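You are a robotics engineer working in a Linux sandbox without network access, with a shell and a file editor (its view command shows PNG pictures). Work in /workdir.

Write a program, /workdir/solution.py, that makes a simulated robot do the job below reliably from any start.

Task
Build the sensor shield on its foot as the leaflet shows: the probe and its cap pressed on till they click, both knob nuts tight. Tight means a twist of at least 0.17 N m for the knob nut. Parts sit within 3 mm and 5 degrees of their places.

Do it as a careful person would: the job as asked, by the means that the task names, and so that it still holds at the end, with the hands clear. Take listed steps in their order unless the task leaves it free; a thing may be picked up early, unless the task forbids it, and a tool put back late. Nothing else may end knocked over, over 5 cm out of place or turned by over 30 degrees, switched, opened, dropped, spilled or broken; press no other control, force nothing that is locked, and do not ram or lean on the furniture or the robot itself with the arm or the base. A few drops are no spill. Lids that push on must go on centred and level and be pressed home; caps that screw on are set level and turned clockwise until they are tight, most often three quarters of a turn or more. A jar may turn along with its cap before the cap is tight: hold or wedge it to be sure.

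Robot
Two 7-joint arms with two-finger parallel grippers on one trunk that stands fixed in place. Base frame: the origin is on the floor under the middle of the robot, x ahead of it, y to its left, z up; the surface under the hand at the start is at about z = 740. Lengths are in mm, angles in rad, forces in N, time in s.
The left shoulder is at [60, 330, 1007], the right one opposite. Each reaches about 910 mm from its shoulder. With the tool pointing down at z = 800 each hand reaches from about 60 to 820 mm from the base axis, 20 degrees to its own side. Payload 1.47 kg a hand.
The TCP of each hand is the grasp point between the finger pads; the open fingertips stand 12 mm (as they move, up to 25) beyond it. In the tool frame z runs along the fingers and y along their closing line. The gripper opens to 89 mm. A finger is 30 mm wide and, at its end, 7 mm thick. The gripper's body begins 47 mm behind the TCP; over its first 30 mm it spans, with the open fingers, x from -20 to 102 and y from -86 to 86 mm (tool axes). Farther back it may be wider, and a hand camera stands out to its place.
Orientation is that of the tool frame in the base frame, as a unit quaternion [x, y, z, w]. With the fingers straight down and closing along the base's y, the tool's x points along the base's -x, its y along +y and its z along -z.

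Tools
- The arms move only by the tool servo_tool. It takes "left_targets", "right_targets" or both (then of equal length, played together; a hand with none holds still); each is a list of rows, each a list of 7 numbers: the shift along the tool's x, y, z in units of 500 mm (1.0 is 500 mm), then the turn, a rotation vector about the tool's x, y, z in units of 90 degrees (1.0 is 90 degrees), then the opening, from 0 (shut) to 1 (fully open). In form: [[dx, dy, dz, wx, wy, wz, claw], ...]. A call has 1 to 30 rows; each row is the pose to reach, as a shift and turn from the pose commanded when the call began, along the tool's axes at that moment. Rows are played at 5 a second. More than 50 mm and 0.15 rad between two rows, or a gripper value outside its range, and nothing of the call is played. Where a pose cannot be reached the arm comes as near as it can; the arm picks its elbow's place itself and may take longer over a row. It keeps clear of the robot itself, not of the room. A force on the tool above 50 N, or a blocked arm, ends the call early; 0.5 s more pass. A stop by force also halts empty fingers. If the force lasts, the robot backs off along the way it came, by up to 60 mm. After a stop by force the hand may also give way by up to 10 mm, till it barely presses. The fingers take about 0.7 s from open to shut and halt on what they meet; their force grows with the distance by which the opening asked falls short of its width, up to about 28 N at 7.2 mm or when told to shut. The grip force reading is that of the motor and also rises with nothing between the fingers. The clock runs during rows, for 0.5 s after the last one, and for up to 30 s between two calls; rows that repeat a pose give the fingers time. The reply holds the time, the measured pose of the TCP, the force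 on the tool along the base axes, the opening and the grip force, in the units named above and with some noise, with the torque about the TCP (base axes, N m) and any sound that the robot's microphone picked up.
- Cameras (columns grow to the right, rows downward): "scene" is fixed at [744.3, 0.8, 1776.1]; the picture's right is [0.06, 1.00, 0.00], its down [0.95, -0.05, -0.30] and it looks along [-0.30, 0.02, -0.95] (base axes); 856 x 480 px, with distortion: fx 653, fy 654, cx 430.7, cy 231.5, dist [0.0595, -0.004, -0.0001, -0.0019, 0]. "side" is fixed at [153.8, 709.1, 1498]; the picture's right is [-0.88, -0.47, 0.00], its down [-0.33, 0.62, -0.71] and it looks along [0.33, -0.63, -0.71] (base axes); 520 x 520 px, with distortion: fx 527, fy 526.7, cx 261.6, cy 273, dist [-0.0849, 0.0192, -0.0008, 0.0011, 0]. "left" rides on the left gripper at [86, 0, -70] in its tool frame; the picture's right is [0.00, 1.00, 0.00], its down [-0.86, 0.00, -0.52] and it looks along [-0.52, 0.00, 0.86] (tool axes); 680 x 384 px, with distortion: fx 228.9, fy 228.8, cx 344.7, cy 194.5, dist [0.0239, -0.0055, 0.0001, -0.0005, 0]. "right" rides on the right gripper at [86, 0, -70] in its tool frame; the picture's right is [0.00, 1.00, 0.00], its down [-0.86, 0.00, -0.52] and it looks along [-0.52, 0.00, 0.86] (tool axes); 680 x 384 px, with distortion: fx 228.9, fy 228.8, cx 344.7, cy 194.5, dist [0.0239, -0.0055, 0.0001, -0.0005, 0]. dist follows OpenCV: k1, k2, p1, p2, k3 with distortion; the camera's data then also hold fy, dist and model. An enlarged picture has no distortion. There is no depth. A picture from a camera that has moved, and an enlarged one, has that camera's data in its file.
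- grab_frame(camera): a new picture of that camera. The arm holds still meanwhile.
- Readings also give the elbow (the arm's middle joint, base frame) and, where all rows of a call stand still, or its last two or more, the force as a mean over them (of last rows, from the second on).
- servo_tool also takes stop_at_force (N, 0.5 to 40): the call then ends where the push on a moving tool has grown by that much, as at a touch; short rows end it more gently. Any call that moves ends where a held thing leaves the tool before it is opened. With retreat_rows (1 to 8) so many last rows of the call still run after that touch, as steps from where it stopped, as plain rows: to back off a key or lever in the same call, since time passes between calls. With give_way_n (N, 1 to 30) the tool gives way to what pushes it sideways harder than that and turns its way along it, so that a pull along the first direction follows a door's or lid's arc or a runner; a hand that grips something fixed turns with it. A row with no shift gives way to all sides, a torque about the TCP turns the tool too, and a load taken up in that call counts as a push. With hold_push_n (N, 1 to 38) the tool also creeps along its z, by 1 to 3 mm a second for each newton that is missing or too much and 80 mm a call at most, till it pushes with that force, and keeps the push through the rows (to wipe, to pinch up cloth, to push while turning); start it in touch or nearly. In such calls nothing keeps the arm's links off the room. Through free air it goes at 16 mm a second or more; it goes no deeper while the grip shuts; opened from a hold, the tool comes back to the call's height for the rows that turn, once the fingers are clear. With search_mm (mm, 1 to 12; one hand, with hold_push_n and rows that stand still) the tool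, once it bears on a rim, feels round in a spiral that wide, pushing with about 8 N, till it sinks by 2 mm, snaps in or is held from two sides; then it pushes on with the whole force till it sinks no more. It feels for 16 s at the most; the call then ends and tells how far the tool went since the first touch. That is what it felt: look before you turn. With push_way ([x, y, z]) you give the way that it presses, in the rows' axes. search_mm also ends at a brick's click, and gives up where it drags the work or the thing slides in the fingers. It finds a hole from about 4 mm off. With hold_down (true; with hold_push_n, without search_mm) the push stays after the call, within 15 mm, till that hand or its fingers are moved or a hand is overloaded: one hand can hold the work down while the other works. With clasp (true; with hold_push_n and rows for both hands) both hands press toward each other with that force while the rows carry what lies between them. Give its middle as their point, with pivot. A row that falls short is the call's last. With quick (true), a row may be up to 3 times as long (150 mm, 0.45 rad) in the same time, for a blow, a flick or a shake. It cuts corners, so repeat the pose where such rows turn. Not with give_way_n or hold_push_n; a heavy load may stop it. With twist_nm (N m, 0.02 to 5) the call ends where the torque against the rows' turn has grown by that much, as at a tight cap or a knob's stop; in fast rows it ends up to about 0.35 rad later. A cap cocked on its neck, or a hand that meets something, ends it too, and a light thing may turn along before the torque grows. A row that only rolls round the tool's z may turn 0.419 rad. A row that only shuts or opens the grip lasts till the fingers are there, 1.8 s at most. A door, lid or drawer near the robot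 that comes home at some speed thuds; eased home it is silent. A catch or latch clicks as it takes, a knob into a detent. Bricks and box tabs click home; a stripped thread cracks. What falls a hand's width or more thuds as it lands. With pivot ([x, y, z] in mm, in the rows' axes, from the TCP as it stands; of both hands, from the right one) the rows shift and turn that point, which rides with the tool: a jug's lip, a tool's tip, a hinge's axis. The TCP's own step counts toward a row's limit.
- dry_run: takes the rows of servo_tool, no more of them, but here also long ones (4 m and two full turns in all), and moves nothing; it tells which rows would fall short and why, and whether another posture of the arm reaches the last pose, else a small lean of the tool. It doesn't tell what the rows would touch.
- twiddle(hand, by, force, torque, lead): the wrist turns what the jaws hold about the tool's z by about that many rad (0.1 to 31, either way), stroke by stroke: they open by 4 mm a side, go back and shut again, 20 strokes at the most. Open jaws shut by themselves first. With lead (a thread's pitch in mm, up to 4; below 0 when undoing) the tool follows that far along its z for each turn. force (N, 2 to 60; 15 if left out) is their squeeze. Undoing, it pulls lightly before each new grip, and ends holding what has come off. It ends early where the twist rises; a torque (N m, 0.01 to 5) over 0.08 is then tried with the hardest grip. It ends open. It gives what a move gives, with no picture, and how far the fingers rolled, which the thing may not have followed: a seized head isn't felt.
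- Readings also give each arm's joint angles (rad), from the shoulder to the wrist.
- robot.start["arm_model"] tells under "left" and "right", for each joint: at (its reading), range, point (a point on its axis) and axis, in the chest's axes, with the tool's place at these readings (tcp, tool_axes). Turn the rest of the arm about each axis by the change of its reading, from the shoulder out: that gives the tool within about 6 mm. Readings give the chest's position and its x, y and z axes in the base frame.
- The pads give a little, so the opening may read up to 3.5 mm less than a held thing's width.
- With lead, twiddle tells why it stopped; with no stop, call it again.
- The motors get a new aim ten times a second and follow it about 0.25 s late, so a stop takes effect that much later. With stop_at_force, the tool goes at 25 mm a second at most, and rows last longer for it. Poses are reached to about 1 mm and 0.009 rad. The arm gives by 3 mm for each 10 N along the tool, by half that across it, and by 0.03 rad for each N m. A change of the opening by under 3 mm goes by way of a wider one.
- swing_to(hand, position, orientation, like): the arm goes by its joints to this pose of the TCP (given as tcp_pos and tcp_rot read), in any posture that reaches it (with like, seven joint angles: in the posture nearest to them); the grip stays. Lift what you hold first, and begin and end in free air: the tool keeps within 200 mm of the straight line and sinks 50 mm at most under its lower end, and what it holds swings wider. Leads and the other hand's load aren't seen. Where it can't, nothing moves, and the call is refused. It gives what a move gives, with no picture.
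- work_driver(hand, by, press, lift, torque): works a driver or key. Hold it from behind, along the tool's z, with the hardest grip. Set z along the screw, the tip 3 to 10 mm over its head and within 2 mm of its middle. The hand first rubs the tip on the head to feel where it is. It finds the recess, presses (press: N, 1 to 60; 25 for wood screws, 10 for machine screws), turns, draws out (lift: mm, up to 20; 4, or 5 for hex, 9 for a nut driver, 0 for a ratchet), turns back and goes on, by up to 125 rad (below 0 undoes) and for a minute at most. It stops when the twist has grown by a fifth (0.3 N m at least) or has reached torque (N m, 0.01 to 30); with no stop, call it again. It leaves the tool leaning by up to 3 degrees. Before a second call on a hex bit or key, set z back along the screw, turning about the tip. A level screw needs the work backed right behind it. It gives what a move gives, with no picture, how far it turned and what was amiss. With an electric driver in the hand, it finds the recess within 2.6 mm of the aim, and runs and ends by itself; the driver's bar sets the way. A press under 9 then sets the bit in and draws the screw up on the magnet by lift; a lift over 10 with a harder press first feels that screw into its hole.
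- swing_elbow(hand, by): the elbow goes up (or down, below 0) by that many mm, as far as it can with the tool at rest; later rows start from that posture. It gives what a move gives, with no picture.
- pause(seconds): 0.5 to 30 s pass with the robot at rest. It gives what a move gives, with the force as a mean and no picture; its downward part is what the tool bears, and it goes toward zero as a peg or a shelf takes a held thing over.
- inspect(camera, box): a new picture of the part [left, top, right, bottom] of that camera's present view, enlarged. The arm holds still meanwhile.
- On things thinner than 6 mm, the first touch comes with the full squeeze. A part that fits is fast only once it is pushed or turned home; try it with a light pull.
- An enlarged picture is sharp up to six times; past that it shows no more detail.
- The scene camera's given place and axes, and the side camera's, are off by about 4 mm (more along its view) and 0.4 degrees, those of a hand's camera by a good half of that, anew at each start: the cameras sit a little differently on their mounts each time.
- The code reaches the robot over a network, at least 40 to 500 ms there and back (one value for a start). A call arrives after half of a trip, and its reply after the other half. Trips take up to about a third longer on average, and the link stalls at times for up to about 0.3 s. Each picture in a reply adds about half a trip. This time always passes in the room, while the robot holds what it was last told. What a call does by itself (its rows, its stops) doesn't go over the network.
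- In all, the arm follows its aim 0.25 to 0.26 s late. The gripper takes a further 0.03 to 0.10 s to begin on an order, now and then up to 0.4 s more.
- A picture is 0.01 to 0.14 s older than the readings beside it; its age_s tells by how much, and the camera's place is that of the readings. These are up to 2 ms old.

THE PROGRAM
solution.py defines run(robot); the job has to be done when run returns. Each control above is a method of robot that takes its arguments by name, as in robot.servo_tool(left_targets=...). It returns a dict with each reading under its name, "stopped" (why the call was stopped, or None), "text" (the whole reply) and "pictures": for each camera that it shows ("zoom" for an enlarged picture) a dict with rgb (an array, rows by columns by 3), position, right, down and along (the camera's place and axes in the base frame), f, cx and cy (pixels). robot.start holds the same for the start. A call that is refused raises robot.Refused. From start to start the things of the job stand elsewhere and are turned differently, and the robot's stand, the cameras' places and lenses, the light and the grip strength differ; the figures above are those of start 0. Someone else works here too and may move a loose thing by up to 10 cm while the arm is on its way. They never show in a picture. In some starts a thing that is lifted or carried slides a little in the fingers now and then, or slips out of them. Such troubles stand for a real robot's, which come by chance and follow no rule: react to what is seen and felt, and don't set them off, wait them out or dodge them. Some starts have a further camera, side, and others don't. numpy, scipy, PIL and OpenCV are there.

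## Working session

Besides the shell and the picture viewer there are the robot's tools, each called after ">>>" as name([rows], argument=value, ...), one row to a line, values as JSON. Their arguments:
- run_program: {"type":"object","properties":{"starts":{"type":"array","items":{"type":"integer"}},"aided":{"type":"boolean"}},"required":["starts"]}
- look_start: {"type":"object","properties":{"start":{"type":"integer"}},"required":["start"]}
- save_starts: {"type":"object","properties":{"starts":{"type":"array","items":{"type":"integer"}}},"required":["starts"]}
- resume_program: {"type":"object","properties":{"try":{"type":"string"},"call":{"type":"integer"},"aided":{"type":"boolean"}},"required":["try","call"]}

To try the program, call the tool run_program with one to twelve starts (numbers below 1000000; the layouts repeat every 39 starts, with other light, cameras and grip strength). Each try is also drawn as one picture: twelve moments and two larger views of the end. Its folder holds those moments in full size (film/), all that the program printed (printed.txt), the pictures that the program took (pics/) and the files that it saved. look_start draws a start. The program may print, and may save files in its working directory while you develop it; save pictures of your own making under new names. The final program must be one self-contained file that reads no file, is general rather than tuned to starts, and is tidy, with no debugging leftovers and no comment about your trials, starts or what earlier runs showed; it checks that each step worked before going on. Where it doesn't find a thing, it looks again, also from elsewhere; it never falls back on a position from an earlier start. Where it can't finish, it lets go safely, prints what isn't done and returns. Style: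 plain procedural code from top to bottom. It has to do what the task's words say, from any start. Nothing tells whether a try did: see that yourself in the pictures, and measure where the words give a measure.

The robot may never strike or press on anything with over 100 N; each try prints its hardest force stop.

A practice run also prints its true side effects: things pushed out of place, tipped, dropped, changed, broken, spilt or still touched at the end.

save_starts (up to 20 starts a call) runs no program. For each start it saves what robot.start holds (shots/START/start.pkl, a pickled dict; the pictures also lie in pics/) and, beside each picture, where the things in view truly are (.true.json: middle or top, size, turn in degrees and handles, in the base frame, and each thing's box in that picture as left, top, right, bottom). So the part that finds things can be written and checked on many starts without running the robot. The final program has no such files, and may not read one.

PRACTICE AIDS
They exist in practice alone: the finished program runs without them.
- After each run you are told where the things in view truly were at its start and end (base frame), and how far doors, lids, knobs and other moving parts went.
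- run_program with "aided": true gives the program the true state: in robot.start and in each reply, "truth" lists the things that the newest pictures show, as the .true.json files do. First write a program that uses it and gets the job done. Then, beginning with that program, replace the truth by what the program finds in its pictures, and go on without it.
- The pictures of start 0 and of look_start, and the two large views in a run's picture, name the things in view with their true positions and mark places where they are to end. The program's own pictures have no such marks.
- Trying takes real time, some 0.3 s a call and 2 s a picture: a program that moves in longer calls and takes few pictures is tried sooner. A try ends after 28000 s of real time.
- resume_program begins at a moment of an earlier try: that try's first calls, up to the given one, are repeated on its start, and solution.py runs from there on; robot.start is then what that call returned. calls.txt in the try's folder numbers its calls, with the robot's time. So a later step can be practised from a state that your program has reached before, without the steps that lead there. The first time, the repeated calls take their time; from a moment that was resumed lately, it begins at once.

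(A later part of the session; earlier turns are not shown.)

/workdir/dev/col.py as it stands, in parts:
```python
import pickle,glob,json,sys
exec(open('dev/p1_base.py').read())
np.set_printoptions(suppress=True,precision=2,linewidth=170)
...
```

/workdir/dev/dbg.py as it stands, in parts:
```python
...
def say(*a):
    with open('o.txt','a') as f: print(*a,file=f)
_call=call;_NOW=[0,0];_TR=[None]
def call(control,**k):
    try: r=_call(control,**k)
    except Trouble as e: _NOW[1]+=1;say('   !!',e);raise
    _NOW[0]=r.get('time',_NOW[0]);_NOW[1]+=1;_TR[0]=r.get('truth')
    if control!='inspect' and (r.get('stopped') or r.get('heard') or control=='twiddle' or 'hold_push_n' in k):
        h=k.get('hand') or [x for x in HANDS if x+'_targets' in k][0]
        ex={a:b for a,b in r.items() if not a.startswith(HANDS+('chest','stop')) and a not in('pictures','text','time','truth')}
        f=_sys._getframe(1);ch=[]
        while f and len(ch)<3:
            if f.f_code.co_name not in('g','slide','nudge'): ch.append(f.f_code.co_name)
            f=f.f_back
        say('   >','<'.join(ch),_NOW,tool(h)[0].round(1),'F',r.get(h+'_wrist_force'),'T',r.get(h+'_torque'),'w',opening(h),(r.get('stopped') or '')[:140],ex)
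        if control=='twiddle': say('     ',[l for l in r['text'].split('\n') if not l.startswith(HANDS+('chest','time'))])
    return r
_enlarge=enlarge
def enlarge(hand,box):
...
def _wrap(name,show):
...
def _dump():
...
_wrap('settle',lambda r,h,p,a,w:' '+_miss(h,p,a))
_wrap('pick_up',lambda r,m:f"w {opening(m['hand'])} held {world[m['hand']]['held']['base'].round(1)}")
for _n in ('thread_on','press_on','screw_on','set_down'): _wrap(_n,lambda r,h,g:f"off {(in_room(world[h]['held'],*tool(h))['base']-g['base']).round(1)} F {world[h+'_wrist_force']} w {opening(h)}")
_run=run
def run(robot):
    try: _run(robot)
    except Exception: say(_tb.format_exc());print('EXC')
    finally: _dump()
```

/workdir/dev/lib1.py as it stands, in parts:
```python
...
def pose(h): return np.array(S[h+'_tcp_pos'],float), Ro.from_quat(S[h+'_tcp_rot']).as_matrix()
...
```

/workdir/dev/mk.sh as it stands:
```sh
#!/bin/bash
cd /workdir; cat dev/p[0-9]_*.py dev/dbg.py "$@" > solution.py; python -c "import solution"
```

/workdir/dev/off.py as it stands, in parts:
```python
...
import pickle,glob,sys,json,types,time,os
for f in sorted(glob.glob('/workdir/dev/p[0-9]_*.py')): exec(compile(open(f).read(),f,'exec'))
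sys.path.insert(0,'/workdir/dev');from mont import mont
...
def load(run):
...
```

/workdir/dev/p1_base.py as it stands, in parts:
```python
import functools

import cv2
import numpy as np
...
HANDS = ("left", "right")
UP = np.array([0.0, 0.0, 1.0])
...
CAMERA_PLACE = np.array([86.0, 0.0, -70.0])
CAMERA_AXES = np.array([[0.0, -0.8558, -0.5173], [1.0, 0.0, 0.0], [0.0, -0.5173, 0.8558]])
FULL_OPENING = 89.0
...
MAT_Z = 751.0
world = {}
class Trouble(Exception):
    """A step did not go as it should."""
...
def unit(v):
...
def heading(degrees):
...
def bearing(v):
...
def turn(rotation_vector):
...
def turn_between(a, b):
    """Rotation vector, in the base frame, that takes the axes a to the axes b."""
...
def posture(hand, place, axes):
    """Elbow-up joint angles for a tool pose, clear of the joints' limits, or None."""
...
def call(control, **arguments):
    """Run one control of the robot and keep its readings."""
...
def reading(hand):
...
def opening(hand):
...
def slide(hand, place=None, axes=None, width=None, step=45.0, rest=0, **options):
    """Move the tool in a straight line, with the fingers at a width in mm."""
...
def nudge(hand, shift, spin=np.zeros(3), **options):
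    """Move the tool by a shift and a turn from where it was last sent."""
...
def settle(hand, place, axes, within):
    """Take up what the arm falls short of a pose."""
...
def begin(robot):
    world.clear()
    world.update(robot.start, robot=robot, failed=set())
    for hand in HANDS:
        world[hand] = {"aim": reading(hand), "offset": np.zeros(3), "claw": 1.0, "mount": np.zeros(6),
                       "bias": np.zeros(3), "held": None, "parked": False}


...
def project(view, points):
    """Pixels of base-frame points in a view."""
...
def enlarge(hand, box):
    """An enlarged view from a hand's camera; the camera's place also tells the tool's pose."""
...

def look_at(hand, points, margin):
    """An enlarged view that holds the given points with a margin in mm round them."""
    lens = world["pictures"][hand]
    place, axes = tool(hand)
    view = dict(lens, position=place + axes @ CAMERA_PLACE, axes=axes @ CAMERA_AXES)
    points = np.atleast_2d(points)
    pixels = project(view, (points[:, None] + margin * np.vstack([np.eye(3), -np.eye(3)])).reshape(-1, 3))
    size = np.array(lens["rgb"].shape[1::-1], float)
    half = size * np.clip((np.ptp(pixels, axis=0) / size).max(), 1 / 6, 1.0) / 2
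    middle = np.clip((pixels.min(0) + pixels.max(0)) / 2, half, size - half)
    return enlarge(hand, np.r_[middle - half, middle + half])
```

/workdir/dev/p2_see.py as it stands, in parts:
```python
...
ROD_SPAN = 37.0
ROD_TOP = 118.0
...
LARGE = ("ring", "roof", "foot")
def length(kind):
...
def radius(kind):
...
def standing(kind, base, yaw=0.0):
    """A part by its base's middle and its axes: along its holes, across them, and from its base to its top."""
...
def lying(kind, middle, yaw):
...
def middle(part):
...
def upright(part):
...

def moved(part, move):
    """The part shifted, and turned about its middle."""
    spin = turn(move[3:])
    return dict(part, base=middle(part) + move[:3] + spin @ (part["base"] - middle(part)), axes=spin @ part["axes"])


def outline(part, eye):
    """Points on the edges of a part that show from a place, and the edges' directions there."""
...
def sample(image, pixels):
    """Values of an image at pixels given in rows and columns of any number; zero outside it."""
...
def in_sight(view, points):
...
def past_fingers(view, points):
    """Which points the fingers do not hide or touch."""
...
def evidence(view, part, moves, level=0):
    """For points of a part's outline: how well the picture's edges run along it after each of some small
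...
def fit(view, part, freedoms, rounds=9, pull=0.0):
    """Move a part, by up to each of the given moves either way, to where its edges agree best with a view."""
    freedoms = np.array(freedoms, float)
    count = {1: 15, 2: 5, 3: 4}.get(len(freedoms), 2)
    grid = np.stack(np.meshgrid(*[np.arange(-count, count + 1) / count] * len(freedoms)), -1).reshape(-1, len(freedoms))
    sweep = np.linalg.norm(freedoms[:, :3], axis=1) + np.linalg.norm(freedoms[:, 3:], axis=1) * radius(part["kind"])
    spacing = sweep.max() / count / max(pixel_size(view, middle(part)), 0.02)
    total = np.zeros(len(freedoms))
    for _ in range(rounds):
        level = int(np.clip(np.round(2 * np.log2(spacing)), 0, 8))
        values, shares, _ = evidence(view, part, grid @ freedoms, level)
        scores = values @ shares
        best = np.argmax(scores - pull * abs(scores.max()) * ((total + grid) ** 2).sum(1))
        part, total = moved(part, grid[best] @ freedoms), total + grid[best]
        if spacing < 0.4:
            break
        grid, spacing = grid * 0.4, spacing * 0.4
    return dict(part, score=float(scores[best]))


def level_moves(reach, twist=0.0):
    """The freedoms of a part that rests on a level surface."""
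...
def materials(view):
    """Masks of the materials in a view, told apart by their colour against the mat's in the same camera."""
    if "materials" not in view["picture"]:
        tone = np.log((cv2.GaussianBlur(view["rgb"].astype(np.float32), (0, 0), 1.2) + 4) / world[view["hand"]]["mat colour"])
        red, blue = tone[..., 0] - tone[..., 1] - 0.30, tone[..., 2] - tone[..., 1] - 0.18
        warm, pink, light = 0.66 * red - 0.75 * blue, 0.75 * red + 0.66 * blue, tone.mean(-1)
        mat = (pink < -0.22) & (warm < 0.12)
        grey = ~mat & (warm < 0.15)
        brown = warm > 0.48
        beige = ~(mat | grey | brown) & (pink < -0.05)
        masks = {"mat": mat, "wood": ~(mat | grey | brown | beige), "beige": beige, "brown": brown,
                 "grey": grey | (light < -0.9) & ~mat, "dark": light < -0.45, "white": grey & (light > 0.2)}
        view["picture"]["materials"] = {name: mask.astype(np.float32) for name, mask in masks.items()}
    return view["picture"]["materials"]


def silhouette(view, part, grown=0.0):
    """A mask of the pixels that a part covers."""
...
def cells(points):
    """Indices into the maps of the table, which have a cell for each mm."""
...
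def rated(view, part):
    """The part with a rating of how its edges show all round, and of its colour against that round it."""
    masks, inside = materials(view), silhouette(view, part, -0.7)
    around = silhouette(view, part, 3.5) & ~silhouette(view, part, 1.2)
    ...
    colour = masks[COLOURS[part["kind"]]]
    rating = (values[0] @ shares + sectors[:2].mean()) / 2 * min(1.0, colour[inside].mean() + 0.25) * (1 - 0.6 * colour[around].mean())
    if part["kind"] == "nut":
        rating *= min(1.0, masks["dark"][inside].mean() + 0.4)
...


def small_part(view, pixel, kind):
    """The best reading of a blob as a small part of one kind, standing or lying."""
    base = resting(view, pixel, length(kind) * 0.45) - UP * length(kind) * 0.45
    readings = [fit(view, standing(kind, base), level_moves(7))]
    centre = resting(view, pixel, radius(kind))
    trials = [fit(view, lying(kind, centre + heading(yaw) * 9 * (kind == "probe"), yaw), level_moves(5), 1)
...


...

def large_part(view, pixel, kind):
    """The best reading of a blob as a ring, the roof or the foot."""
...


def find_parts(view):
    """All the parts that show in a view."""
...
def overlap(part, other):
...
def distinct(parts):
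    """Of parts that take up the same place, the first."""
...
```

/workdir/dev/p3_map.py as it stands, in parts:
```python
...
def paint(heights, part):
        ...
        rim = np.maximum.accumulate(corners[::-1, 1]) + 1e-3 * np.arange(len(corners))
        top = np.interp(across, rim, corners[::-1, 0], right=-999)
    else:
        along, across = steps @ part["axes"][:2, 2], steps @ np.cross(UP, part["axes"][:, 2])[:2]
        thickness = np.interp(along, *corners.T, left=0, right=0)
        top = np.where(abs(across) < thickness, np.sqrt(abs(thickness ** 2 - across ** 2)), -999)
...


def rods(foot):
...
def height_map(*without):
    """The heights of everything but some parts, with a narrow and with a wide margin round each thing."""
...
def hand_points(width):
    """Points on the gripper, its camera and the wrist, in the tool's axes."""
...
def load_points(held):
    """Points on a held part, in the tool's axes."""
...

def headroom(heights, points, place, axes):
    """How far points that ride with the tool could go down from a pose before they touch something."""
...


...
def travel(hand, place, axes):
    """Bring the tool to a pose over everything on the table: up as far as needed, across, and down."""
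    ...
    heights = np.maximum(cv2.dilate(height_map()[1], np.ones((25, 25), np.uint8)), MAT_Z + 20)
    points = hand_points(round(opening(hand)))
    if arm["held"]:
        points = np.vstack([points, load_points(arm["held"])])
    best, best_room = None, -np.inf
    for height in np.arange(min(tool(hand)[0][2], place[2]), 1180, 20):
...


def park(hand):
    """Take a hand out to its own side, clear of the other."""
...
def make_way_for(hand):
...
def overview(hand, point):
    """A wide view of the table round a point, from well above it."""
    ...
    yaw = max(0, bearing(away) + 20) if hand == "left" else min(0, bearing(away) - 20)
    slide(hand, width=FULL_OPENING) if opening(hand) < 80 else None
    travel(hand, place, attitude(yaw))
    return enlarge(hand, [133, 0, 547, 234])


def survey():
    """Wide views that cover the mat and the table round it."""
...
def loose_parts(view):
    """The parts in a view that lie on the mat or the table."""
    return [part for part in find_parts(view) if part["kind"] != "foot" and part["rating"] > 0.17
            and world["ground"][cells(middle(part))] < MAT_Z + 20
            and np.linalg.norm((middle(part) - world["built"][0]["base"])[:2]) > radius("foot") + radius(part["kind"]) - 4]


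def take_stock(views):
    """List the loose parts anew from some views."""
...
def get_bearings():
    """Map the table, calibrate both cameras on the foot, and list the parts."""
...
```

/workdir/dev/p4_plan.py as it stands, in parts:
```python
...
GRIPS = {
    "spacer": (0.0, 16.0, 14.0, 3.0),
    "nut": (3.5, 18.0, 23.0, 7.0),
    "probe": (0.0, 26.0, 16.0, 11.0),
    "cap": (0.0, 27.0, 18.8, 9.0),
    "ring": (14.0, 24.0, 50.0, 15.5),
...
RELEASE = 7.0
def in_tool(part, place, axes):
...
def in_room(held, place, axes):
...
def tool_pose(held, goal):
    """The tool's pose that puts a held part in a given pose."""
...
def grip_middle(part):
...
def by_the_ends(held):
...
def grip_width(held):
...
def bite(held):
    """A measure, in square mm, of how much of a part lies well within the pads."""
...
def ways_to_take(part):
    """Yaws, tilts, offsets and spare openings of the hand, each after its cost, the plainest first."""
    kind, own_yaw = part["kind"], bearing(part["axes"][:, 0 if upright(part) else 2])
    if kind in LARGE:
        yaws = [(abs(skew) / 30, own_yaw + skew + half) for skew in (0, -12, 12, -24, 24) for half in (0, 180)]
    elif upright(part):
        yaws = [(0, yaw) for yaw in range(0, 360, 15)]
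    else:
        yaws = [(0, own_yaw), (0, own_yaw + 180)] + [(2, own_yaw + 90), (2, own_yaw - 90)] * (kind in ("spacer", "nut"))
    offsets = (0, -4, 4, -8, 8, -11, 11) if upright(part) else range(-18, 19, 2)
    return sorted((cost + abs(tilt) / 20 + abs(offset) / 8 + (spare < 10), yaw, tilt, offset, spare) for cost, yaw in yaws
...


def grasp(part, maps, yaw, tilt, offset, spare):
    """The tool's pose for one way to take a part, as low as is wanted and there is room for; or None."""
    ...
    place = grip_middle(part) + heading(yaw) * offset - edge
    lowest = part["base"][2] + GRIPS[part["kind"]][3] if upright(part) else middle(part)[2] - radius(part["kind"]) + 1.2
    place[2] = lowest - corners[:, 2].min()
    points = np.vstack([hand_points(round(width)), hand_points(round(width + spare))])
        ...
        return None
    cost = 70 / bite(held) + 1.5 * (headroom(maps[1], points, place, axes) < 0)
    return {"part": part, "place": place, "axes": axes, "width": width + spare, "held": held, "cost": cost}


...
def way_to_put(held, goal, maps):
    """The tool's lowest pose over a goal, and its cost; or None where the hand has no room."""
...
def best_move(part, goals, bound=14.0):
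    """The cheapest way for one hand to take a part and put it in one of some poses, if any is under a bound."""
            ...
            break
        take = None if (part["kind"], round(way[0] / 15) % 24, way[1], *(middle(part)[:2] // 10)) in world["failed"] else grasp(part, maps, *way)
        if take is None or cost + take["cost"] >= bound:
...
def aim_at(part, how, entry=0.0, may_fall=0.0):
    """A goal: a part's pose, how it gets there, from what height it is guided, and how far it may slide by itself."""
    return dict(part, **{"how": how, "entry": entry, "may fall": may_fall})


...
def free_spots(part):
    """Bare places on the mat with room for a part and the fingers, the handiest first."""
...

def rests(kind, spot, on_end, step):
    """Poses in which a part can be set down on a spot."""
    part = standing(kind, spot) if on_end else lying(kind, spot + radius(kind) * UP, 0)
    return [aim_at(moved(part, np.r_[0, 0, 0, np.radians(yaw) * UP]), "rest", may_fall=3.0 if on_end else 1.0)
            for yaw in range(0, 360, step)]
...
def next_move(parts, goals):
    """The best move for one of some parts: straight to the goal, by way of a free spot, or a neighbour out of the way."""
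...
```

```bash
cd /workdir; python - <<'EOF'
def edit(name,*pairs):
    p='/workdir/dev/'+name;s=open(p).read()
    for a,b in pairs:
        assert s.count(a)==1,(name,a,s.count(a));s=s.replace(a,b)
    open(p,'w').write(s)
s=open('/workdir/dev/p1_base.py').read();i=s.index('def look_at(')
edit('p1_base.py',(s[i:],'''def view_from(hand, place, axes):
    """What a hand's camera would cover with the tool in a pose."""
    return dict(world["pictures"][hand], position=place + axes @ CAMERA_PLACE, axes=axes @ CAMERA_AXES,
                tool=(place, axes), picture={"opening": opening(hand)})


def look_at(hand, points, margin):
    """An enlarged view that holds the given points with a margin in mm round them."""
    view = view_from(hand, *tool(hand))
    points = np.atleast_2d(points)
    pixels = project(view, (points[:, None] + margin * np.vstack([np.eye(3), -np.eye(3)])).reshape(-1, 3))
    size = np.array(view["rgb"].shape[1::-1], float)
    half = size * np.clip((np.ptp(pixels, axis=0) / size).max(), 1 / 6, 1.0) / 2
    centre = np.clip((pixels.min(0) + pixels.max(0)) / 2, half, size - half)
    return enlarge(hand, np.r_[centre - half, centre + half])
'''),('"held": None, "parked": False}','"held": None, "goal": None, "parked": False}'))
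edit('p2_see.py',('''def moved(part, move):''','''def on_end(part):
    return abs(part["axes"][2, 2]) > 0.7


def bottom(part):
    return middle(part)[2] - (length(part["kind"]) / 2 if on_end(part) else radius(part["kind"]))


def moved(part, move):'''),
('''    readings = [fit(view, standing(kind, base), level_moves(7))]
''','''    readings = [fit(view, moved(standing(kind, base), np.r_[0, 0, 0, roll, 0, 0]), level_moves(7))
                for roll in ((0, np.pi) if kind in ("nut", "cap") else (0,))]
'''),('of one kind, standing or lying.','of one kind: upright, upside down or lying.'),
('''    rating = (values[0] @ shares + sectors[:2].mean()) / 2 * min(1.0, colour[inside].mean() + 0.25) * (1 - 0.6 * colour[around].mean())
''','''    rating = (values[0] @ shares + sectors[:2].mean()) / 2 * (1 - 0.6 * colour[around].mean())
    rating *= min(1.0, np.maximum(colour, 0.6 * masks["glare"])[inside].mean() + 0.25)
'''),('''"white": grey & (light > 0.2)}''','''"white": grey & (light > 0.2),
                 "glare": view["rgb"].max(-1) > 248}'''),
('''def large_part(view, pixel, kind):''','''def refitted(view, part):
    """A part that rests on the table, moved by a little to where a view shows it, and rated."""
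    return rated(view, fit(view, part, level_moves(2, 0 if on_end(part) and part["kind"] not in LARGE else 4)))


def large_part(view, pixel, kind):'''))
edit('p3_map.py',('''        top = np.interp(across, rim, corners[::-1, 0], right=-999)
    else:''','''        top = np.interp(across, rim, corners[::-1, 0], right=-999)
    elif on_end(part):
        top = np.where(np.linalg.norm(steps, axis=-1) < radius(part["kind"]), 0, -999)
    else:'''),
('''    slide(hand, width=FULL_OPENING) if opening(hand) < 80 else None
''','''    if opening(hand) < 80 and not world[hand]["held"]:
        slide(hand, width=FULL_OPENING)
'''),
('''    return [part for part in find_parts(view) if part["kind"] != "foot" and part["rating"] > 0.17
            and world["ground"][cells(middle(part))] < MAT_Z + 20
''','''    tower = np.any([silhouette(view, part) for part in world["built"]], axis=0).astype(np.float32)
    return [part for part in find_parts(view) if part["kind"] != "foot" and part["rating"] > 0.17
            and world["ground"][cells(middle(part))] < MAT_Z + 20 and sample(tower, project(view, middle(part)[None]))[0] < 0.5
'''))
edit('p4_plan.py',('''part["axes"][:, 0 if upright(part) else 2])''','''part["axes"][:, 0 if on_end(part) else 2])'''),
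('''    elif upright(part):
        yaws''','''    elif on_end(part):
        yaws'''),('''-11, 11) if upright(part) else''','''-11, 11) if on_end(part) else'''),
('''    lowest = part["base"][2] + GRIPS[part["kind"]][3] if upright(part) else middle(part)[2] - radius(part["kind"]) + 1.2
    place[2] = lowest - corners[:, 2].min()''','''    place[2] = bottom(part) + (GRIPS[part["kind"]][3] if upright(part) else 1.2) - corners[:, 2].min()'''),
('''def rests(kind, spot, on_end, step):''','''def rests(kind, spot, stand, step):'''),('standing(kind, spot) if on_end else','standing(kind, spot) if stand else'),('3.0 if on_end else 1.0','3.0 if stand else 1.0'),
('"nut": (3.5, 18.0, 23.0, 7.0)','"nut": (3.8, 18.0, 23.0, 7.0)'),
('"may fall": may_fall})','"may fall": may_fall}, rating=1.0)'),
('''    cost = 70 / bite(held) + 1.5 * (headroom(maps[1], points, place, axes) < 0)''','''    cost = 70 / bite(held) + 1.5 * (headroom(maps[1], points, place, axes) < 0) + 15 * max(0.0, 0.27 - part["rating"])'''))
EOF
cat > dev/p5_work.py <<'EOF'


# ---------------------------------------------------------------- keeping track of the loose parts

KIT = {"probe": 1, "cap": 1, "spacer": 10, "ring": 4, "roof": 1, "nut": 2}


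def in_plain_view(view, part, heights):
    """Whether neither the picture's edge, nor the fingers, nor a taller thing hides some of a part."""
    points = outline(part, view["position"])[0]
    line = np.linspace(middle(part), view["position"], 80)
    line = line[np.linalg.norm((line - middle(part))[:, :2], axis=1) > radius(part["kind"]) + length(part["kind"]) / 2 + 4]
    return bool(in_sight(view, points).mean() > 0.95 and past_fingers(view, points).mean() > 0.75
                and (line[:, 2] > heights[cells(line)]).all())


def update_parts(view):
    """Bring the list of loose parts up to date with what a view shows."""
    heights = height_map()[0]
    plain, hidden, glimpsed = [], [], []
    for part in loose_parts(view):
        (plain if in_plain_view(view, part, heights) else glimpsed).append(part)
    for part in world["parts"]:
        if in_plain_view(view, part, heights):
            plain.append(refitted(view, part))
        else:
            hidden.append(part)
    plain = sorted((part for part in plain if part["rating"] > 0.15), key=lambda part: -part["rating"])
    world["parts"] = distinct(plain + hidden + [part for part in glimpsed if part["rating"] > 0.3])


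def forget(part):
    world["parts"] = [other for other in world["parts"] if not overlap(other, part)]


def missing(kind):
    return sum(part["kind"] == kind and part["rating"] > 0.2 for part in world["parts"] + world["built"][1:]) < KIT[kind]


def search_for(kind, hand, point):
    """Look round a point for a part that is not where it was, then over the whole table."""
    update_parts(overview(hand, point))
    if missing(kind):
        take_stock(survey())


def look_closely(move):
    """Look at a move's part from close by; gives the part as it shows there, or None."""
    hand, part = move["hand"], move["part"]
    make_way_for(hand)
    travel(hand, move["lookout"], move["axes"])
    view = look_at(hand, middle(part), radius(part["kind"]) + 35)
    readings = [refitted(view, part)] + [other for other in find_parts(view) if overlap(other, part)]
    if part["kind"] not in LARGE:
        readings.append(small_part(view, project(view, grip_middle(part)), part["kind"]))
    seen = max(readings, key=lambda reading: reading["rating"])
    update_parts(view)
    forget(part)
    if seen["rating"] > 0.16:
        forget(seen)
        world["parts"].append(seen)
    return seen if seen["rating"] > 0.16 and seen["kind"] == part["kind"] else None


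def line_up(goals):
    """Choose the next move, and look at its part until the picture bears the choice out."""
    kind, move, surveys = goals[0]["kind"], None, 0
    for _ in range(12):
        move = move or next_move([part for part in world["parts"] if part["kind"] == kind], goals)
        if move is None:
            if surveys == 2:
                break
            surveys += 1
            take_stock(survey())
            continue
        last, part = move, look_closely(move)
        move = part and best_move(part, last["goals"], last["total"] + 3)
        if part is None and missing(last["part"]["kind"]):
            search_for(last["part"]["kind"], last["hand"], middle(last["part"]))
        if move and move["hand"] == last["hand"] and np.linalg.norm(turn_between(move["axes"], last["axes"])) < 0.6:
            return move
    raise Trouble(f"no {kind} is found that a hand can take")


# ---------------------------------------------------------------- keeping track of the foot

def rod_marks():
    """What shows where each rod is: its tip, or the nut on it."""
    return [next((part for part in world["built"] if part["kind"] == "nut" and overlap(part, rod)), rod) for rod in world["rods"]]


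def carried(part, old, new, angle):
    """A part after a level move that takes one point to another and turns by an angle about it."""
    spin = turn(np.radians(angle) * UP)
    return dict(part, base=old + (new - old) * [1, 1, 0] + spin @ (part["base"] - old), axes=spin @ part["axes"])


def shift_foot(old, new, angle):
    """Note that the foot has moved, with all that is on it or on its way there."""
    for name in ("built", "rods"):
        world[name] = [carried(part, old, new, angle) for part in world[name]]
    for arm in (world[hand] for hand in HANDS):
        if arm["goal"] and arm["goal"]["how"] != "rest":
            arm["goal"] = carried(arm["goal"], old, new, angle)


def follow_rods(view, reach):
    """Note where the foot stands, if a view shows both its rods near where they were."""
    seen = [fit(view, mark, level_moves(reach), pull=0.1) for mark in rod_marks()]
    old, new = (np.array([mark["base"] for mark in marks]) for marks in (rod_marks(), seen))
    if min(mark["score"] for mark in seen) < 0.18 or abs(np.linalg.norm((new[0] - new[1])[:2]) - 2 * ROD_SPAN) > 1.0:
        return False
    shift_foot(old.mean(0), new.mean(0), (bearing(new[0] - new[1]) - bearing(old[0] - old[1]) + 180) % 360 - 180)
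    return True


def find_tower(hand):
    """Find the foot anew from well above, by the uppermost large part on it and by the rods."""
    steps = np.mgrid[-120:121:3, -120:121:3].reshape(2, -1).T
    moves = np.column_stack([steps, np.zeros((len(steps), 4))])
    for shift in (0, -110, 110):
        top = [part for part in world["built"] if part["kind"] in LARGE][-1]
        view = overview(hand, top["base"] + [0, shift, 0])
        values, shares, _ = evidence(view, top, moves, 5)
        places = distinct([moved(top, move) for move in moves[np.argsort(-(values @ shares))[:200]]])[:3]
        guesses = [(fit(view, place, level_moves(3))["base"], angle) for place in places for angle in range(-90, 90, 4)]
        base, angle = max(guesses, key=lambda guess: sum(
            fit(view, carried(mark, top["base"], *guess), level_moves(2), 2)["score"] for mark in rod_marks()))
        shift_foot(top["base"], base, angle)
        if follow_rods(view, 3):
            return
        shift_foot(base, top["base"], -angle)
    raise Trouble("the rods are not in sight")


def shows_rods(hand, place, axes):
    """Whether the camera would see both rods well, past the fingers and what they hold."""
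    view, held = view_from(hand, place, axes), world[hand]["held"]
    points = np.vstack([middle(mark) + (radius(mark["kind"]) + 6) * np.vstack([np.eye(3), -np.eye(3)]) for mark in rod_marks()])
    if held and silhouette(view, in_room(held, place, axes))[tuple(np.clip(project(view, points), 0, [679, 383]).astype(int).T[::-1])].any():
        return False
    return bool(in_sight(view, points).all() and past_fingers(view, points).all() and unit(view["position"] - points)[:, 2].min() > 0.6)


def check_foot(hand, place, axes):
    """See where the foot now stands, from near a pose over it."""
    heights, points = height_map()[1], riding_points(hand)
    spots = [place + distance * heading(angle) + rise * UP
             for distance in (0, 35, 70, 105, 135) for rise in (0, 40) for angle in range(0, 360 if distance else 1, 45)]
    spots = (spot for spot in spots if shows_rods(hand, spot, axes) and headroom(heights, points, spot, axes) > 15
             and posture(hand, spot, axes) is not None)
    for spot in itertools.islice(spots, 2):
        travel(hand, spot, axes)
        if follow_rods(look_at(hand, [middle(mark) for mark in rod_marks()], 18), 5):
            return
    find_tower(hand)


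# ---------------------------------------------------------------- taking a part

def glide(hand, place, axes, width=None):
    """A short straight move, raised where something is in the way, with the fingers going to a width."""
    heights, points = height_map()[1], np.vstack([riding_points(hand), hand_points(round(width or opening(hand)))])
    start, start_axes = tool(hand)
    spin = turn_between(start_axes, axes)
    if np.linalg.norm(spin) > 0.7 or np.linalg.norm((place - start)[:2]) > 170:
        travel(hand, place, axes)
    else:
        way = [(start + share * (place - start), turn(share * spin) @ start_axes) for share in np.linspace(0, 1, 20)]
        rise = 5 - min(headroom(heights, points, *pose) for pose in way)
        if rise > 0:
            slide(hand, start + rise * UP, start_axes)
            slide(hand, place + rise * UP, axes)
    if slide(hand, place, axes, width, rest=2)["stopped"]:
        raise Trouble(f"the {hand} hand was stopped on its way")


def squared_up(held):
    """A part as the flat pads leave it: midway between them, with its axis along them or across."""
    axis = held["axes"][:, 2]
    wanted = unit(axis * ([0, 1, 0] if by_the_ends(held) else [1, 0, 1]))
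    held = moved(held, np.r_[0, 0, 0, np.cross(axis, wanted)])
    return dict(held, base=held["base"] - middle(held) * [0, 1, 0])


def holds(hand):
    held = world[hand]["held"]
    return held is not None and -3.5 < opening(hand) - grip_width(held) < 1.5


def seen_in_hand(view, held, spread):
    """How a view shows the held part; spread says how far it may have shifted along each of the base's axes."""
    part, side = in_room(held, *view["tool"]), view["tool"][1][:, 1]
    across = np.cross(side, unit(middle(part) - view["position"]))
    shifts = [np.r_[2.5 * max(spread) * across, 0, 0, 0], np.r_[0.8 * side, 0, 0, 0]]
    seen = fit(view, part, shifts, pull=0.2)
    tipped = fit(view, seen, shifts + [np.r_[0, 0, 0, 0.35 * side]], pull=0.2)
    if tipped["score"] > 1.15 * seen["score"] + 0.03:
        seen = tipped
    if seen["kind"] in LARGE:
        seen = fit(view, seen, [np.r_[0, 0, 0, 0.07 * seen["axes"][:, 2]]], pull=0.01)
    ray, shift = unit(middle(seen) - view["position"]) / spread, (middle(seen) - middle(part)) / spread
    return in_tool(moved(seen, np.r_[-(shift @ ray) / (ray @ ray) * ray * spread, 0, 0, 0]), *view["tool"])


def pick_up(move):
    hand, part, place, axes = move["hand"], move["part"], move["place"], move["axes"]
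    points = np.vstack([hand_points(round(opening(hand))), hand_points(round(move["width"]))])
    over = place + UP * max(0.0, 7 - headroom(height_map()[1], points, place, axes))
    glide(hand, over, axes, move["width"])
    settle(hand, over, axes, 0.7)
    if not nudge(hand, place - over, stop_at_force=5)["stopped"]:
        settle(hand, place, axes, 1.0)
    if tool(hand)[0][2] > place[2] + 2.5:
        world["failed"].add(way_key(part, *move["way"][:2]))
        raise Trouble(f"the fingers met something on their way to the {part['kind']}")
    slide(hand, width=0)
    view = look_at(hand, outline(part, tool(hand)[0] + axes @ CAMERA_PLACE)[0], 6)
    forget(part)
    world[hand]["held"] = seen_in_hand(view, squared_up(in_tool(part, *tool(hand))), np.array([1.2, 1.2, 0.2]))
    if holds(hand):
        nudge(hand, 20 * UP)
    if not holds(hand):
        raise Trouble(f"the {part['kind']} is not between the fingers")


# ---------------------------------------------------------------- putting a part

def held_part(hand):
    return in_room(world[hand]["held"], *tool(hand))


def height_over(hand):
    """How far the held part is above its goal."""
    return float(middle(held_part(hand))[2] - middle(world[hand]["goal"])[2])


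def over_goal(hand, height):
    place, axes = tool_pose(world[hand]["held"], world[hand]["goal"])
    return place + height * UP, axes


def lower(hand, height, force):
    return nudge(hand, (height - height_over(hand)) * UP, stop_at_force=force)


def check_grip(hand):
    if not holds(hand):
        raise Trouble(f"the {world[hand]['held']['kind']} has left the fingers")


def take_aim(hand, offset=np.zeros(3)):
    """See how the part sits in the fingers, and bring it to just over where its goal begins to guide it."""
    arm = world[hand]
    check_grip(hand)
    view = look_at(hand, outline(held_part(hand), view_from(hand, *tool(hand))["position"])[0], 8)
    arm["held"] = seen_in_hand(view, arm["held"], np.array([0.4, 0.4, 3.0]))
    place, axes = over_goal(hand, arm["goal"]["entry"] + 3)
    if posture(hand, place, axes) is None or not way_to_put(arm["held"], dict(arm["goal"], **{"may fall": arm["goal"]["may fall"] + 2}), height_map()):
        raise Trouble(f"the {arm['held']['kind']} has shifted too far in the fingers")
    slide(hand, place + offset, axes, stop_at_force=5)
    settle(hand, place + offset, axes, 0.35)


def peck(hand, height, depth, force):
    """Lower the held part over a rod, towards a height; where it bears on the tip, lift it and try a little to one side."""
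    arm = world[hand]
    side = tool(hand)[1][:, 1]
    for ahead, aside in ((0, 0), (0, 0), (1.3, 0), (-1.3, 0), (0, 1.3), (0, -1.3), (2.6, 0), (-2.6, 0)):
        take_aim(hand, ahead * np.cross(side, UP) + aside * side)
        lower(hand, height, force)
        check_grip(hand)
        excess = height_over(hand) - arm["goal"]["entry"]
        if excess < -depth:
            return
        ray = middle(held_part(hand)) - view_from(hand, *tool(hand))["position"]
        arm["held"] = in_tool(moved(held_part(hand), np.r_[-ray / ray[2] * (excess - np.clip(excess, -3, 0.5)), 0, 0, 0]), *tool(hand))
        nudge(hand, 22 * UP)
        check_foot(hand, *tool(hand))
        glide(hand, *over_goal(hand, arm["goal"]["entry"] + 12))
    raise Trouble(f"the {arm['held']['kind']} does not go over the rod")


def press_on(hand):
    """Press the held part on till it clicks."""
    for _ in range(3):
        take_aim(hand)
        reply = slide(hand, rest=4, hold_push_n=20, search_mm=3, push_way=(-tool(hand)[1][2]).tolist())
        check_grip(hand)
        if str(reply.get("heard")).endswith("snap") and height_over(hand) < 4:
            return
        if height_over(hand) < 1.5 and slide(hand, rest=8, hold_push_n=25, push_way=(-tool(hand)[1][2]).tolist()).get("heard") == "snap":
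            return
        lower(hand, ROD_TOP + MAT_Z + 20 - world[hand]["goal"]["base"][2], 25)
        check_foot(hand, *tool(hand))
        glide(hand, *over_goal(hand, world[hand]["goal"]["entry"] + 12))
    raise Trouble(f"the {world[hand]['held']['kind']} does not click home")


def thread_on(hand):
    """Lower the held part over the rods as far as the hand has room."""
    arm = world[hand]

    def lowest():
        way = way_to_put(arm["held"], dict(arm["goal"], **{"may fall": np.inf}), height_map())
        return way["put place"][2] - over_goal(hand, 0)[0][2] if way else arm["goal"]["may fall"]

    peck(hand, max(lowest(), arm["goal"]["entry"] - 11), 7, 10)
    for _ in range(3):
        if height_over(hand) > lowest() + 1.5:
            lower(hand, lowest(), 8)
    if height_over(hand) > arm["goal"]["may fall"] + 4:
        raise Trouble(f"the {arm['held']['kind']} sticks on the rod")


def tighten(hand):
    """Turn the nut till the twist rises, while pushing on it so that the foot stays put."""
    slide(hand, width=0)
    place, axes = world[hand]["aim"]
    rows = [[0, 0, 0, 0, 0, max(0, row - 7) * 0.04, 0] for row in range(30)]
    reply = call("servo_tool", **{hand + "_targets": rows}, hold_push_n=12, twist_nm=0.26)
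    world[hand]["aim"] = reading(hand)
    call("pause", seconds=1.0)
    return "twist" in (reply["stopped"] or "") or "torque" in (reply["stopped"] or "")


def screw_on(hand):
    """Set the held nut on its rod and turn it down till it is tight."""
    peck(hand, world[hand]["goal"]["entry"] - 7, 1.8, 7)
    for _ in range(6):
        reply = call("twiddle", hand=hand, by=22.0, force=15.0, torque=0.07, lead=1.0)
        world[hand]["aim"] = reading(hand)
        look_at(hand, world["built"][0]["base"] + 110 * UP, 50)
        if reply["stopped"] and tighten(hand):
            return
    raise Trouble("the nut does not come tight")


def set_down(hand):
    take_aim(hand)
    lower(hand, -1.5, 3)


def let_go(hand):
    """Open the fingers a little and go straight up, clear of everything."""
    arm = world[hand]
    width = (grip_width(arm["held"]) if arm["held"] else opening(hand)) + RELEASE
    slide(hand, width=max(width, opening(hand)), rest=1)
    arm["held"] = arm["goal"] = None
    nudge(hand, UP * max(20.0, 25 - headroom(height_map()[1], hand_points(round(width)), *tool(hand))), step=30)


def sits_right(hand, goal):
    """Whether a picture shows a part in its place."""
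    look_at(hand, middle(goal), radius(goal["kind"]) + 20)
    return True


def put(hand, goal):
    arm = world[hand]
    arm["goal"] = goal
    if goal["how"] == "rest":
        travel(hand, *over_goal(hand, 15))
    else:
        check_foot(hand, *over_goal(hand, max(goal["entry"], MAT_Z + ROD_TOP - goal["base"][2]) + 20))
        glide(hand, *over_goal(hand, goal["entry"] + 12))
    {"press": press_on, "thread": thread_on, "screw": screw_on, "rest": set_down}[goal["how"]](hand)
    goal = arm["goal"]
    world["parts" if goal["how"] == "rest" else "built"].append(goal)
    let_go(hand)
    if goal["how"] != "rest" and not sits_right(hand, goal):
        world["built"].pop()
        raise Trouble(f"the {goal['kind']} is not in its place")


def free_hand(hand):
    """Set down what a hand still holds, and lift it clear."""
    if holds(hand):
        part = held_part(hand)
        nudge(hand, UP * max(0.0, MAT_Z + ROD_TOP + 15 - bottom(part)), step=20)
        maps = height_map()
        ways = [way_to_put(world[hand]["held"], goal, maps) for spot in free_spots(part)
                for stand in (True, False) for goal in rests(part["kind"], spot, stand, 30)]
        for way in sorted(filter(None, ways), key=lambda way: way["put cost"]):
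            if posture(hand, way["put place"], way["put axes"]) is not None:
                return put(hand, way["goal"])
    if not world[hand]["parked"]:
        let_go(hand)


def do_step(index):
    """Bring one part to its place, by way of a free spot if need be."""
    for _ in range(10):
        name, goals = steps(world["built"][0])[index]
        move = line_up(goals)
        try:
            pick_up(move)
            put(move["hand"], move["goal"])
            if move["goal"]["how"] != "rest":
                return
        except Trouble as trouble:
            print(f"Trying {name} again: {trouble}.")
            where = tool(move["hand"])[0]
            free_hand(move["hand"])
            search_for(move["part"]["kind"], move["hand"], where)
    raise Trouble(f"{name} does not get to its place")


def run(robot):
    begin(robot)
    undone = [name for name, _ in steps(standing("foot", np.zeros(3)))]
    try:
        get_bearings()
        for index in range(len(undone)):
            do_step(index)
            undone.pop(0)
    except Trouble as trouble:
        print(f"Stopped: {trouble}.")
    try:
        for hand in HANDS:
            free_hand(hand)
            park(hand)
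    except Trouble as trouble:
        print(f"While clearing the hands: {trouble}.")
    print("Not done: " + ", ".join(undone) + "." if undone else "The sensor shield is built.")
EOF
cat > dev/ed.py <<'EOF'
def edit(name,*pairs):
    p='/workdir/dev/'+name;s=open(p).read()
    for a,b in pairs:
        assert s.count(a)==1,(name,a,s.count(a));s=s.replace(a,b)
    open(p,'w').write(s)
def between(name,a,b):
    s=open('/workdir/dev/'+name).read();i=s.index(a);return s[i:s.index(b,i+1)] if b else s[i:]
EOF
python - <<'EOF'
exec(open('/workdir/dev/ed.py').read())
edit('p1_base.py',('import functools\n','import functools\nimport itertools\n'))
edit('p3_map.py',('''    points = hand_points(round(opening(hand)))
    if arm["held"]:
        points = np.vstack([points, load_points(arm["held"])])
''','''    points = riding_points(hand)
'''),('''def headroom(''','''def riding_points(hand):
    """Points on a hand and on what it holds."""
    held = world[hand]["held"]
    return np.vstack([hand_points(round(opening(hand)))] + ([load_points(held)] if held else []))


def headroom('''))
edit('p4_plan.py',('''(part["kind"], round(way[0] / 15) % 24, way[1], *(middle(part)[:2] // 10)) in world["failed"]''','''way_key(part, *way[:2]) in world["failed"]'''),
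('''def grasp(part''','''def way_key(part, yaw, tilt):
    return part["kind"], round(yaw / 15) % 24, tilt, *(middle(part)[:2] // 10)


def grasp(part'''))
edit('dbg.py',(between('dbg.py',"_wrap('pick_up'",None),'''_wrap('pick_up',lambda r,m:f"w {opening(m['hand'])} held {world[m['hand']]['held']['base'].round(1)}")
for _n in ('thread_on','press_on','screw_on','set_down','peck'): _wrap(_n,lambda r,h,*a:f"off {(held_part(h)['base']-world[h]['goal']['base']).round(1)} F {world[h+'_wrist_force']} w {opening(h)}")
_wrap('seen_in_hand',lambda r,v,h,s:f" d {(middle(r)-middle(h)).round(1)} rot {np.degrees(turn_between(h['axes'],r['axes'])).round(1)} score {r['score']:.2f} offset {world[v['hand']]['offset']}")
_wrap('shift_foot',lambda r,o,n,a:f" {(n-o)[:2]} {a:.2f} -> {world['built'][0]['base'][:2]} {bearing(world['built'][0]['axes'][:,0]):.1f}")
_wrap('follow_rods',lambda r,v,x:None if r else 'FAILED')
_wrap('find_tower',lambda r,h:'')
_wrap('tighten',lambda r,h:f"{r} T {world[h+'_torque']} F {world[h+'_wrist_force']} {tool(h)[0]}")
_run=run;_RES=[]
def run(robot):
    try:
        if not _RES: return _run(robot)
        _NOW[1],W=_pk.load(open(_RES[0]+'/log.pkl','rb'))['ck'][_RES[1]]
        world.update(W,robot=robot);world['mat']=cv2.imdecode(W['mat'],-1)>0;world['ground']=cv2.imdecode(W['ground'],-1).astype(np.float32)
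        world['pictures']={h:dict(W['lens'][h],rgb=np.zeros((384,680,3),np.uint8)) for h in HANDS}
        for h in HANDS: world[h].setdefault('goal',None)
        for p in world['parts']+world['built']: p.setdefault('rating',1.0)
        for i in range(len(world['built'])-1,_RES[2]): do_step(i)
        for h in HANDS: free_hand(h);park(h)
    except Exception: say(_tb.format_exc());print('EXC')
    finally: _dump()
'''),("or control=='twiddle' or","or control in('twiddle','pause') or"),("h=k.get('hand') or [x for x in HANDS if x+'_targets' in k][0]","h=k.get('hand') or [x for x in HANDS if x+'_targets' in k or not world[x]['parked'] and control=='pause'][0]"),
("        if control=='twiddle': say('     ',[l for l in r['text'].split('\\n') if not l.startswith(HANDS+('chest','time'))])\n",""),
("(r.get('stopped') or '')[:140],ex)","_short(r.get('stopped') or ''),str(ex).replace('the '+h+' tool went since the first touch','went'))"),
("_call=call;","def _short(s): return s.split('; the commanded')[0].replace('the force on the tool changed by as much as was asked','FORCE').replace('stopped in ','').replace(' (left hand)','').replace(' (right hand)','')\n_call=call;"))
EOF
cat > dev/t7.py <<'EOF'
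exec(open('/workdir/dev/off.py').read())
for run in ('014_start37','014_start21'):
    V=load('runs/'+run)
    for i,v in enumerate(V):
        if v['tag']=='look_in_hand':
            h=seen_in_hand(v,v['held'],np.array([.4,.4,3]));s=f"{i} {h['kind']:6s} d {(middle(h)-middle(v['held'])).round(1)} rot {np.degrees(turn_between(v['held']['axes'],h['axes']))[1:].round(1)} {h['score']:.2f}"
        if v['tag']=='sits_right':
            g=v['built'][-1];r=[fit(v,m,level_moves(5),pull=.1) for m in rods(v['built'][0])]
            F=[[0,0,3,0,0,0],[0,1.5,0,0,0,0],[1.5,0,0,0,0,0]]
            print(s,f"| sits {fit(v,g,F)['score']:.2f} next {fit(v,dict(g,base=g['base']+18.4*UP),F)['score']:.2f} rods",' '.join(f"{(a['base']-b['base'])[:2].round(1)} {a['score']:.2f}" for a,b in zip(r,rods(v['built'][0]))))
EOF
python dev/t7.py
```

```text
17 probe  d [-0.   0.2 -0.9] rot [0. 0.] 0.33 | sits 0.32 next 0.13 rods [-8.2 -8.2] 0.00 [-0.9 -3. ] 0.35
20 cap    d [ 0.   0.1 -0. ] rot [ 0. -0.] 0.33 | sits 0.62 next 0.16 rods [-8.2 -8.2] 0.00 [-8.2 -8.2] 0.00
23 spacer d [-0.  -0.  -1.6] rot [0. 0.] 0.60 | sits 0.35 next 0.12 rods [-8.2 -8.2] 0.00 [-8.3 -8.3] 0.00
26 spacer d [ 0.  -0.   0.7] rot [-0.  0.] 0.50 | sits 0.54 next 0.14 rods [-8.2 -8.2] 0.00 [-8.3 -8.3] 0.00
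29 ring   d [-0.  -0.1 -0.9] rot [-0.  0.] 0.58 | sits 0.40 next 0.12 rods [-8.1 -8.1] 0.00 [-0.2  0.1] 0.46
32 spacer d [ 0.  -0.   0.6] rot [0. 0.] 0.58 | sits 0.46 next 0.15 rods [-8.2 -8.2] 0.00 [-8.3 -8.3] 0.00
35 spacer d [-0.1 -0.  -0.3] rot [-0.  0.] 0.66 | sits 0.35 next 0.18 rods [-8.2 -8.2] 0.00 [-8.2 -8.2] 0.00
38 ring   d [-0.  -0.1 -0.2] rot [0.  0.3] 0.55 | sits 0.49 next 0.12 rods [-8.1 -8.1] 0.00 [ 0.2 -0.2] 0.58
41 spacer d [-0.   0.  -0.8] rot [0. 0.] 0.47 | sits 0.53 next 0.20 rods [-8.2 -8.2] 0.00 [-8.3 -8.3] 0.00
44 spacer d [-0.  -0.1 -0.1] rot [-0. -0.] 0.58 | sits 0.46 next 0.16 rods [-8.2 -8.2] 0.00 [-8.2 -8.2] 0.00
47 ring   d [ 0.1 -0.1  5.3] rot [ 1.4 -0.1] 0.40 | sits 0.52 next 0.09 rods [ 0.  -0.5] 0.67 [ 0.1 -0.2] 0.43
50 spacer d [-0.5 -0.   1.7] rot [0. 0.] 0.40 | sits 0.37 next 0.12 rods [-0.2  0.1] 0.46 [-8.2 -8.2] 0.00
53 spacer d [ 0.4 -0.1  1.9] rot [-1.3  0. ] 0.49 | sits 0.50 next 0.15 rods [-8.2 -8.2] 0.00 [-7.3 -7.8] 0.36
56 ring   d [-0.  -0.1 -1. ] rot [-0.  0.] 0.53 | sits 0.56 next 0.13 rods [-0.2 -0.6] 0.62 [ 0.  -0.3] 0.25
59 spacer d [-0.1 -0.1 -0.7] rot [-0. -0.] 0.73 | sits 0.51 next 0.13 rods [-0.2 -0.3] 0.61 [-8.3 -8.3] 0.00
62 spacer d [-0. -0.  0.] rot [-0. -0.] 0.36 | sits 0.41 next 0.16 rods [-8.2 -8.2] 0.00 [ 0.  -0.2] 0.42
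65 roof   d [-0.  -0.1 -1.5] rot [ 0.  -1.2] 0.52 | sits 0.51 next 0.10 rods [ 0.  -0.4] 0.41 [-0.1 -0.4] 0.36
68 nut    d [0.  0.  0.3] rot [0. 0.] 0.33 | sits 0.05 next 0.05 rods [3.8 5.2] 0.14 [-8.2 -8.2] 0.00
76 nut    d [ 0.  -0.2  1.4] rot [ 2.7 -0. ] 0.28 | sits 0.03 next 0.04 rods [-8.2 -8.2] 0.00 [0.8 3. ] 0.10
19 probe  d [-0.  -0.1 -1.1] rot [ 0. -0.] 0.35 | sits 0.44 next 0.20 rods [-8.3 -8.3] 0.00 [-8.2 -8.2] 0.00
22 cap    d [-0.  -0.1 -0.2] rot [-0. -0.] 0.41 | sits 0.64 next 0.21 rods [-8.2 -8.2] 0.00 [-0.3  0.1] 0.67
25 spacer d [0.  0.  0.1] rot [ 0. -0.] 0.64 | sits 0.40 next 0.10 rods [-8.2 -8.2] 0.00 [-8.3 -8.3] 0.00
35 spacer d [-0.  -0.1 -0.8] rot [0. 0.] 0.59 | sits 0.37 next 0.14 rods [-8.2 -8.2] 0.00 [-8.3 -8.3] 0.00
38 ring   d [-0.  -0.1 -0.7] rot [-0.  0.] 0.58 | sits 0.46 next 0.13 rods [-8.1 -8.1] 0.00 [0.1 0.4] 0.49
41 spacer d [ 0.  -0.   0.6] rot [ 1.4 -0. ] 0.50 | sits 0.53 next 0.17 rods [-8.3 -8.3] 0.00 [-8.3 -8.3] 0.00
44 spacer d [-0.  -0.  -0.6] rot [-0.  0.] 0.60 | sits 0.50 next 0.28 rods [-8.2 -8.2] 0.00 [-8.2 -8.2] 0.00
47 ring   d [-0.  -0.1 -1.9] rot [-0.  0.] 0.49 | sits 0.53 next 0.12 rods [-8.1 -8.1] 0.00 [0.1 0.4] 0.56
50 spacer d [-0.  -0.1 -0.7] rot [ 0. -0.] 0.63 | sits 0.55 next 0.15 rods [-8.2 -8.2] 0.00 [-8.2 -8.2] 0.00
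53 spacer d [ 0.  -0.1  0.6] rot [-0.  0.] 0.57 | sits 0.56 next 0.16 rods [-8.2 -8.2] 0.00 [-8.2 -8.2] 0.00
56 ring   d [-0.  -0.1 -1.2] rot [-0.   0.5] 0.59 | sits 0.54 next 0.13 rods [ 0.2 -0.1] 0.70 [0.1 0.4] 0.42
59 spacer d [-0.   0.  -0.5] rot [-0. -0.] 0.58 | sits 0.58 next 0.25 rods [-8.2 -8.2] 0.00 [-8.2 -8.2] 0.00
62 spacer d [ 0.1 -0.  -0.4] rot [0. 0.] 0.48 | sits 0.43 next 0.10 rods [-8.2 -8.2] 0.00 [-0.8 -0.2] 0.18
65 ring   d [ 0.  -0.1  1.2] rot [-0.  -0.1] 0.58 | sits 0.53 next 0.12 rods [-0.2  0.2] 0.57 [-0.1 -0.1] 0.39
68 spacer d [0.3 0.  1.8] rot [ 0. -0.] 0.56 | sits 0.50 next 0.18 rods [-0.2 -0.2] 0.59 [-8.2 -8.2] 0.00
71 spacer d [ 0.   0.  -0.3] rot [ 0. -0.] 0.47 | sits 0.38 next 0.17 rods [-8.2 -8.2] 0.00 [0.  0.1] 0.51
74 roof   d [ 0.  -0.1  0.2] rot [ 0.  -1.1] 0.43 | sits 0.46 next 0.15 rods [-0.2  0.1] 0.43 [ 0.  -0.2] 0.16
77 nut    d [-0.   0.1 -0.8] rot [-0.  0.] 0.36 | sits 0.09 next 0.06 rods [-5.4  0.7] 0.23 [-8.2 -8.2] 0.00
83 nut    d [-0.   0.  -0.4] rot [0. 0.] 0.38 | sits 0.03 next 0.07 rods [-8.2 -8.2] 0.00 [3.5 4.5] 0.14
```

```bash
cd /workdir; python - <<'EOF'
exec(open('/workdir/dev/ed.py').read())
edit('p2_see.py',('scores - pull * abs(scores.max()) * (','scores - (pull * abs(scores.max()) + 1e-6) * ('))
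edit('dbg.py',("if not _RES: return","if robot.start['time']<1: return"))
edit('p5_work.py',(between('p5_work.py','def sits_right','def put('),'''def sits_right(hand, goal):
    """Whether a picture shows a part in its place."""
    view = look_at(hand, middle(goal), radius(goal["kind"]) + 20)
    return fit(view, goal, level_moves(2) + [[0, 0, 2.5, 0, 0, 0]])["score"] > 0.0


'''))
edit('dbg.py',("_wrap('find_tower'","_wrap('sits_right',lambda r,h,g:r)\n_wrap('find_tower'"))
EOF
echo "_RES[:]=['/workdir/runs/014_start21',17,19]" > dev/res.py; dev/mk.sh dev/res.py
```

```text
(no output)
```

>>> resume_program(try="014_start21", call=430)

```text
start 21: the program ran to its end; ended at 1208 s after 75 calls; force stops 0; side effects: none; picture: runs/015_start21/film.png
truly, at the start (base frame, mm): shield spacer middle [445.0, -446.0, 748.0], turned 124.0 degrees; shield spacer middle [421.0, -215.0, 759.0], turned -120.0 degrees; louvre ring middle [378.0, 112.0, 763.0], turned 179.0 degrees; shield spacer middle [281.0, -33.0, 748.0], turned -165.0 degrees; shield spacer middle [611.0, -15.0, 759.0], turned -151.0 degrees; louvre ring middle [385.0, 285.0, 763.0], turned -90.0 degrees; shield spacer middle [363.0, -195.0, 759.0], turned 104.0 degrees; shield spacer middle [333.0, 23.0, 759.0], turned -129.0 degrees; louvre ring middle [535.0, 135.0, 763.0], turned -90.0 degrees; shield spacer middle [395.0, -43.0, 759.0], turned -31.0 degrees; shield spacer middle [360.0, -424.0, 759.0], turned -74.0 degrees; louvre ring middle [535.0, 285.0, 763.0], turned -90.0 degrees; shield spacer middle [398.0, -96.0, 759.0], turned 10.0 degrees; shield spacer middle [310.0, -439.0, 748.0], turned 86.0 degrees; shield roof middle [520.0, -172.0, 764.0],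 turned -180.0 degrees; temperature probe middle [308.0, -235.0, 775.0], turned 104.0 degrees
truly, at the end (base frame, mm): shield spacer middle [480.0, -66.0, 830.0], turned 122.0 degrees; shield spacer middle [480.0, 8.0, 793.0], turned -151.0 degrees; louvre ring middle [480.0, -28.0, 838.0], turned 88.0 degrees; shield spacer middle [480.0, -66.0, 812.0], turned -150.0 degrees; shield spacer middle [480.0, -66.0, 793.0], turned -122.0 degrees; louvre ring middle [480.0, -28.0, 820.0], turned -92.0 degrees; shield spacer middle [480.0, 8.0, 812.0], turned 80.0 degrees; shield spacer middle [481.0, 8.0, 849.0], turned -158.0 degrees; louvre ring middle [480.0, -29.0, 783.0], turned -91.0 degrees; shield spacer middle [480.0, -66.0, 775.0], turned -11.0 degrees; shield spacer middle [360.0, -424.0, 759.0], turned -74.0 degrees; louvre ring middle [481.0, -28.0, 802.0], turned -91.0 degrees; shield spacer middle [380.0, -147.0, 759.0], turned 19.0 degrees; shield spacer middle [480.0, -67.0, 849.0], turned 46.0 degrees; shield roof middle [479.0, -30.0, 858.0], turned -91.0 degrees; temperature probe middle [480.0, -29.0, 791.0], turned 88.0 degrees
```

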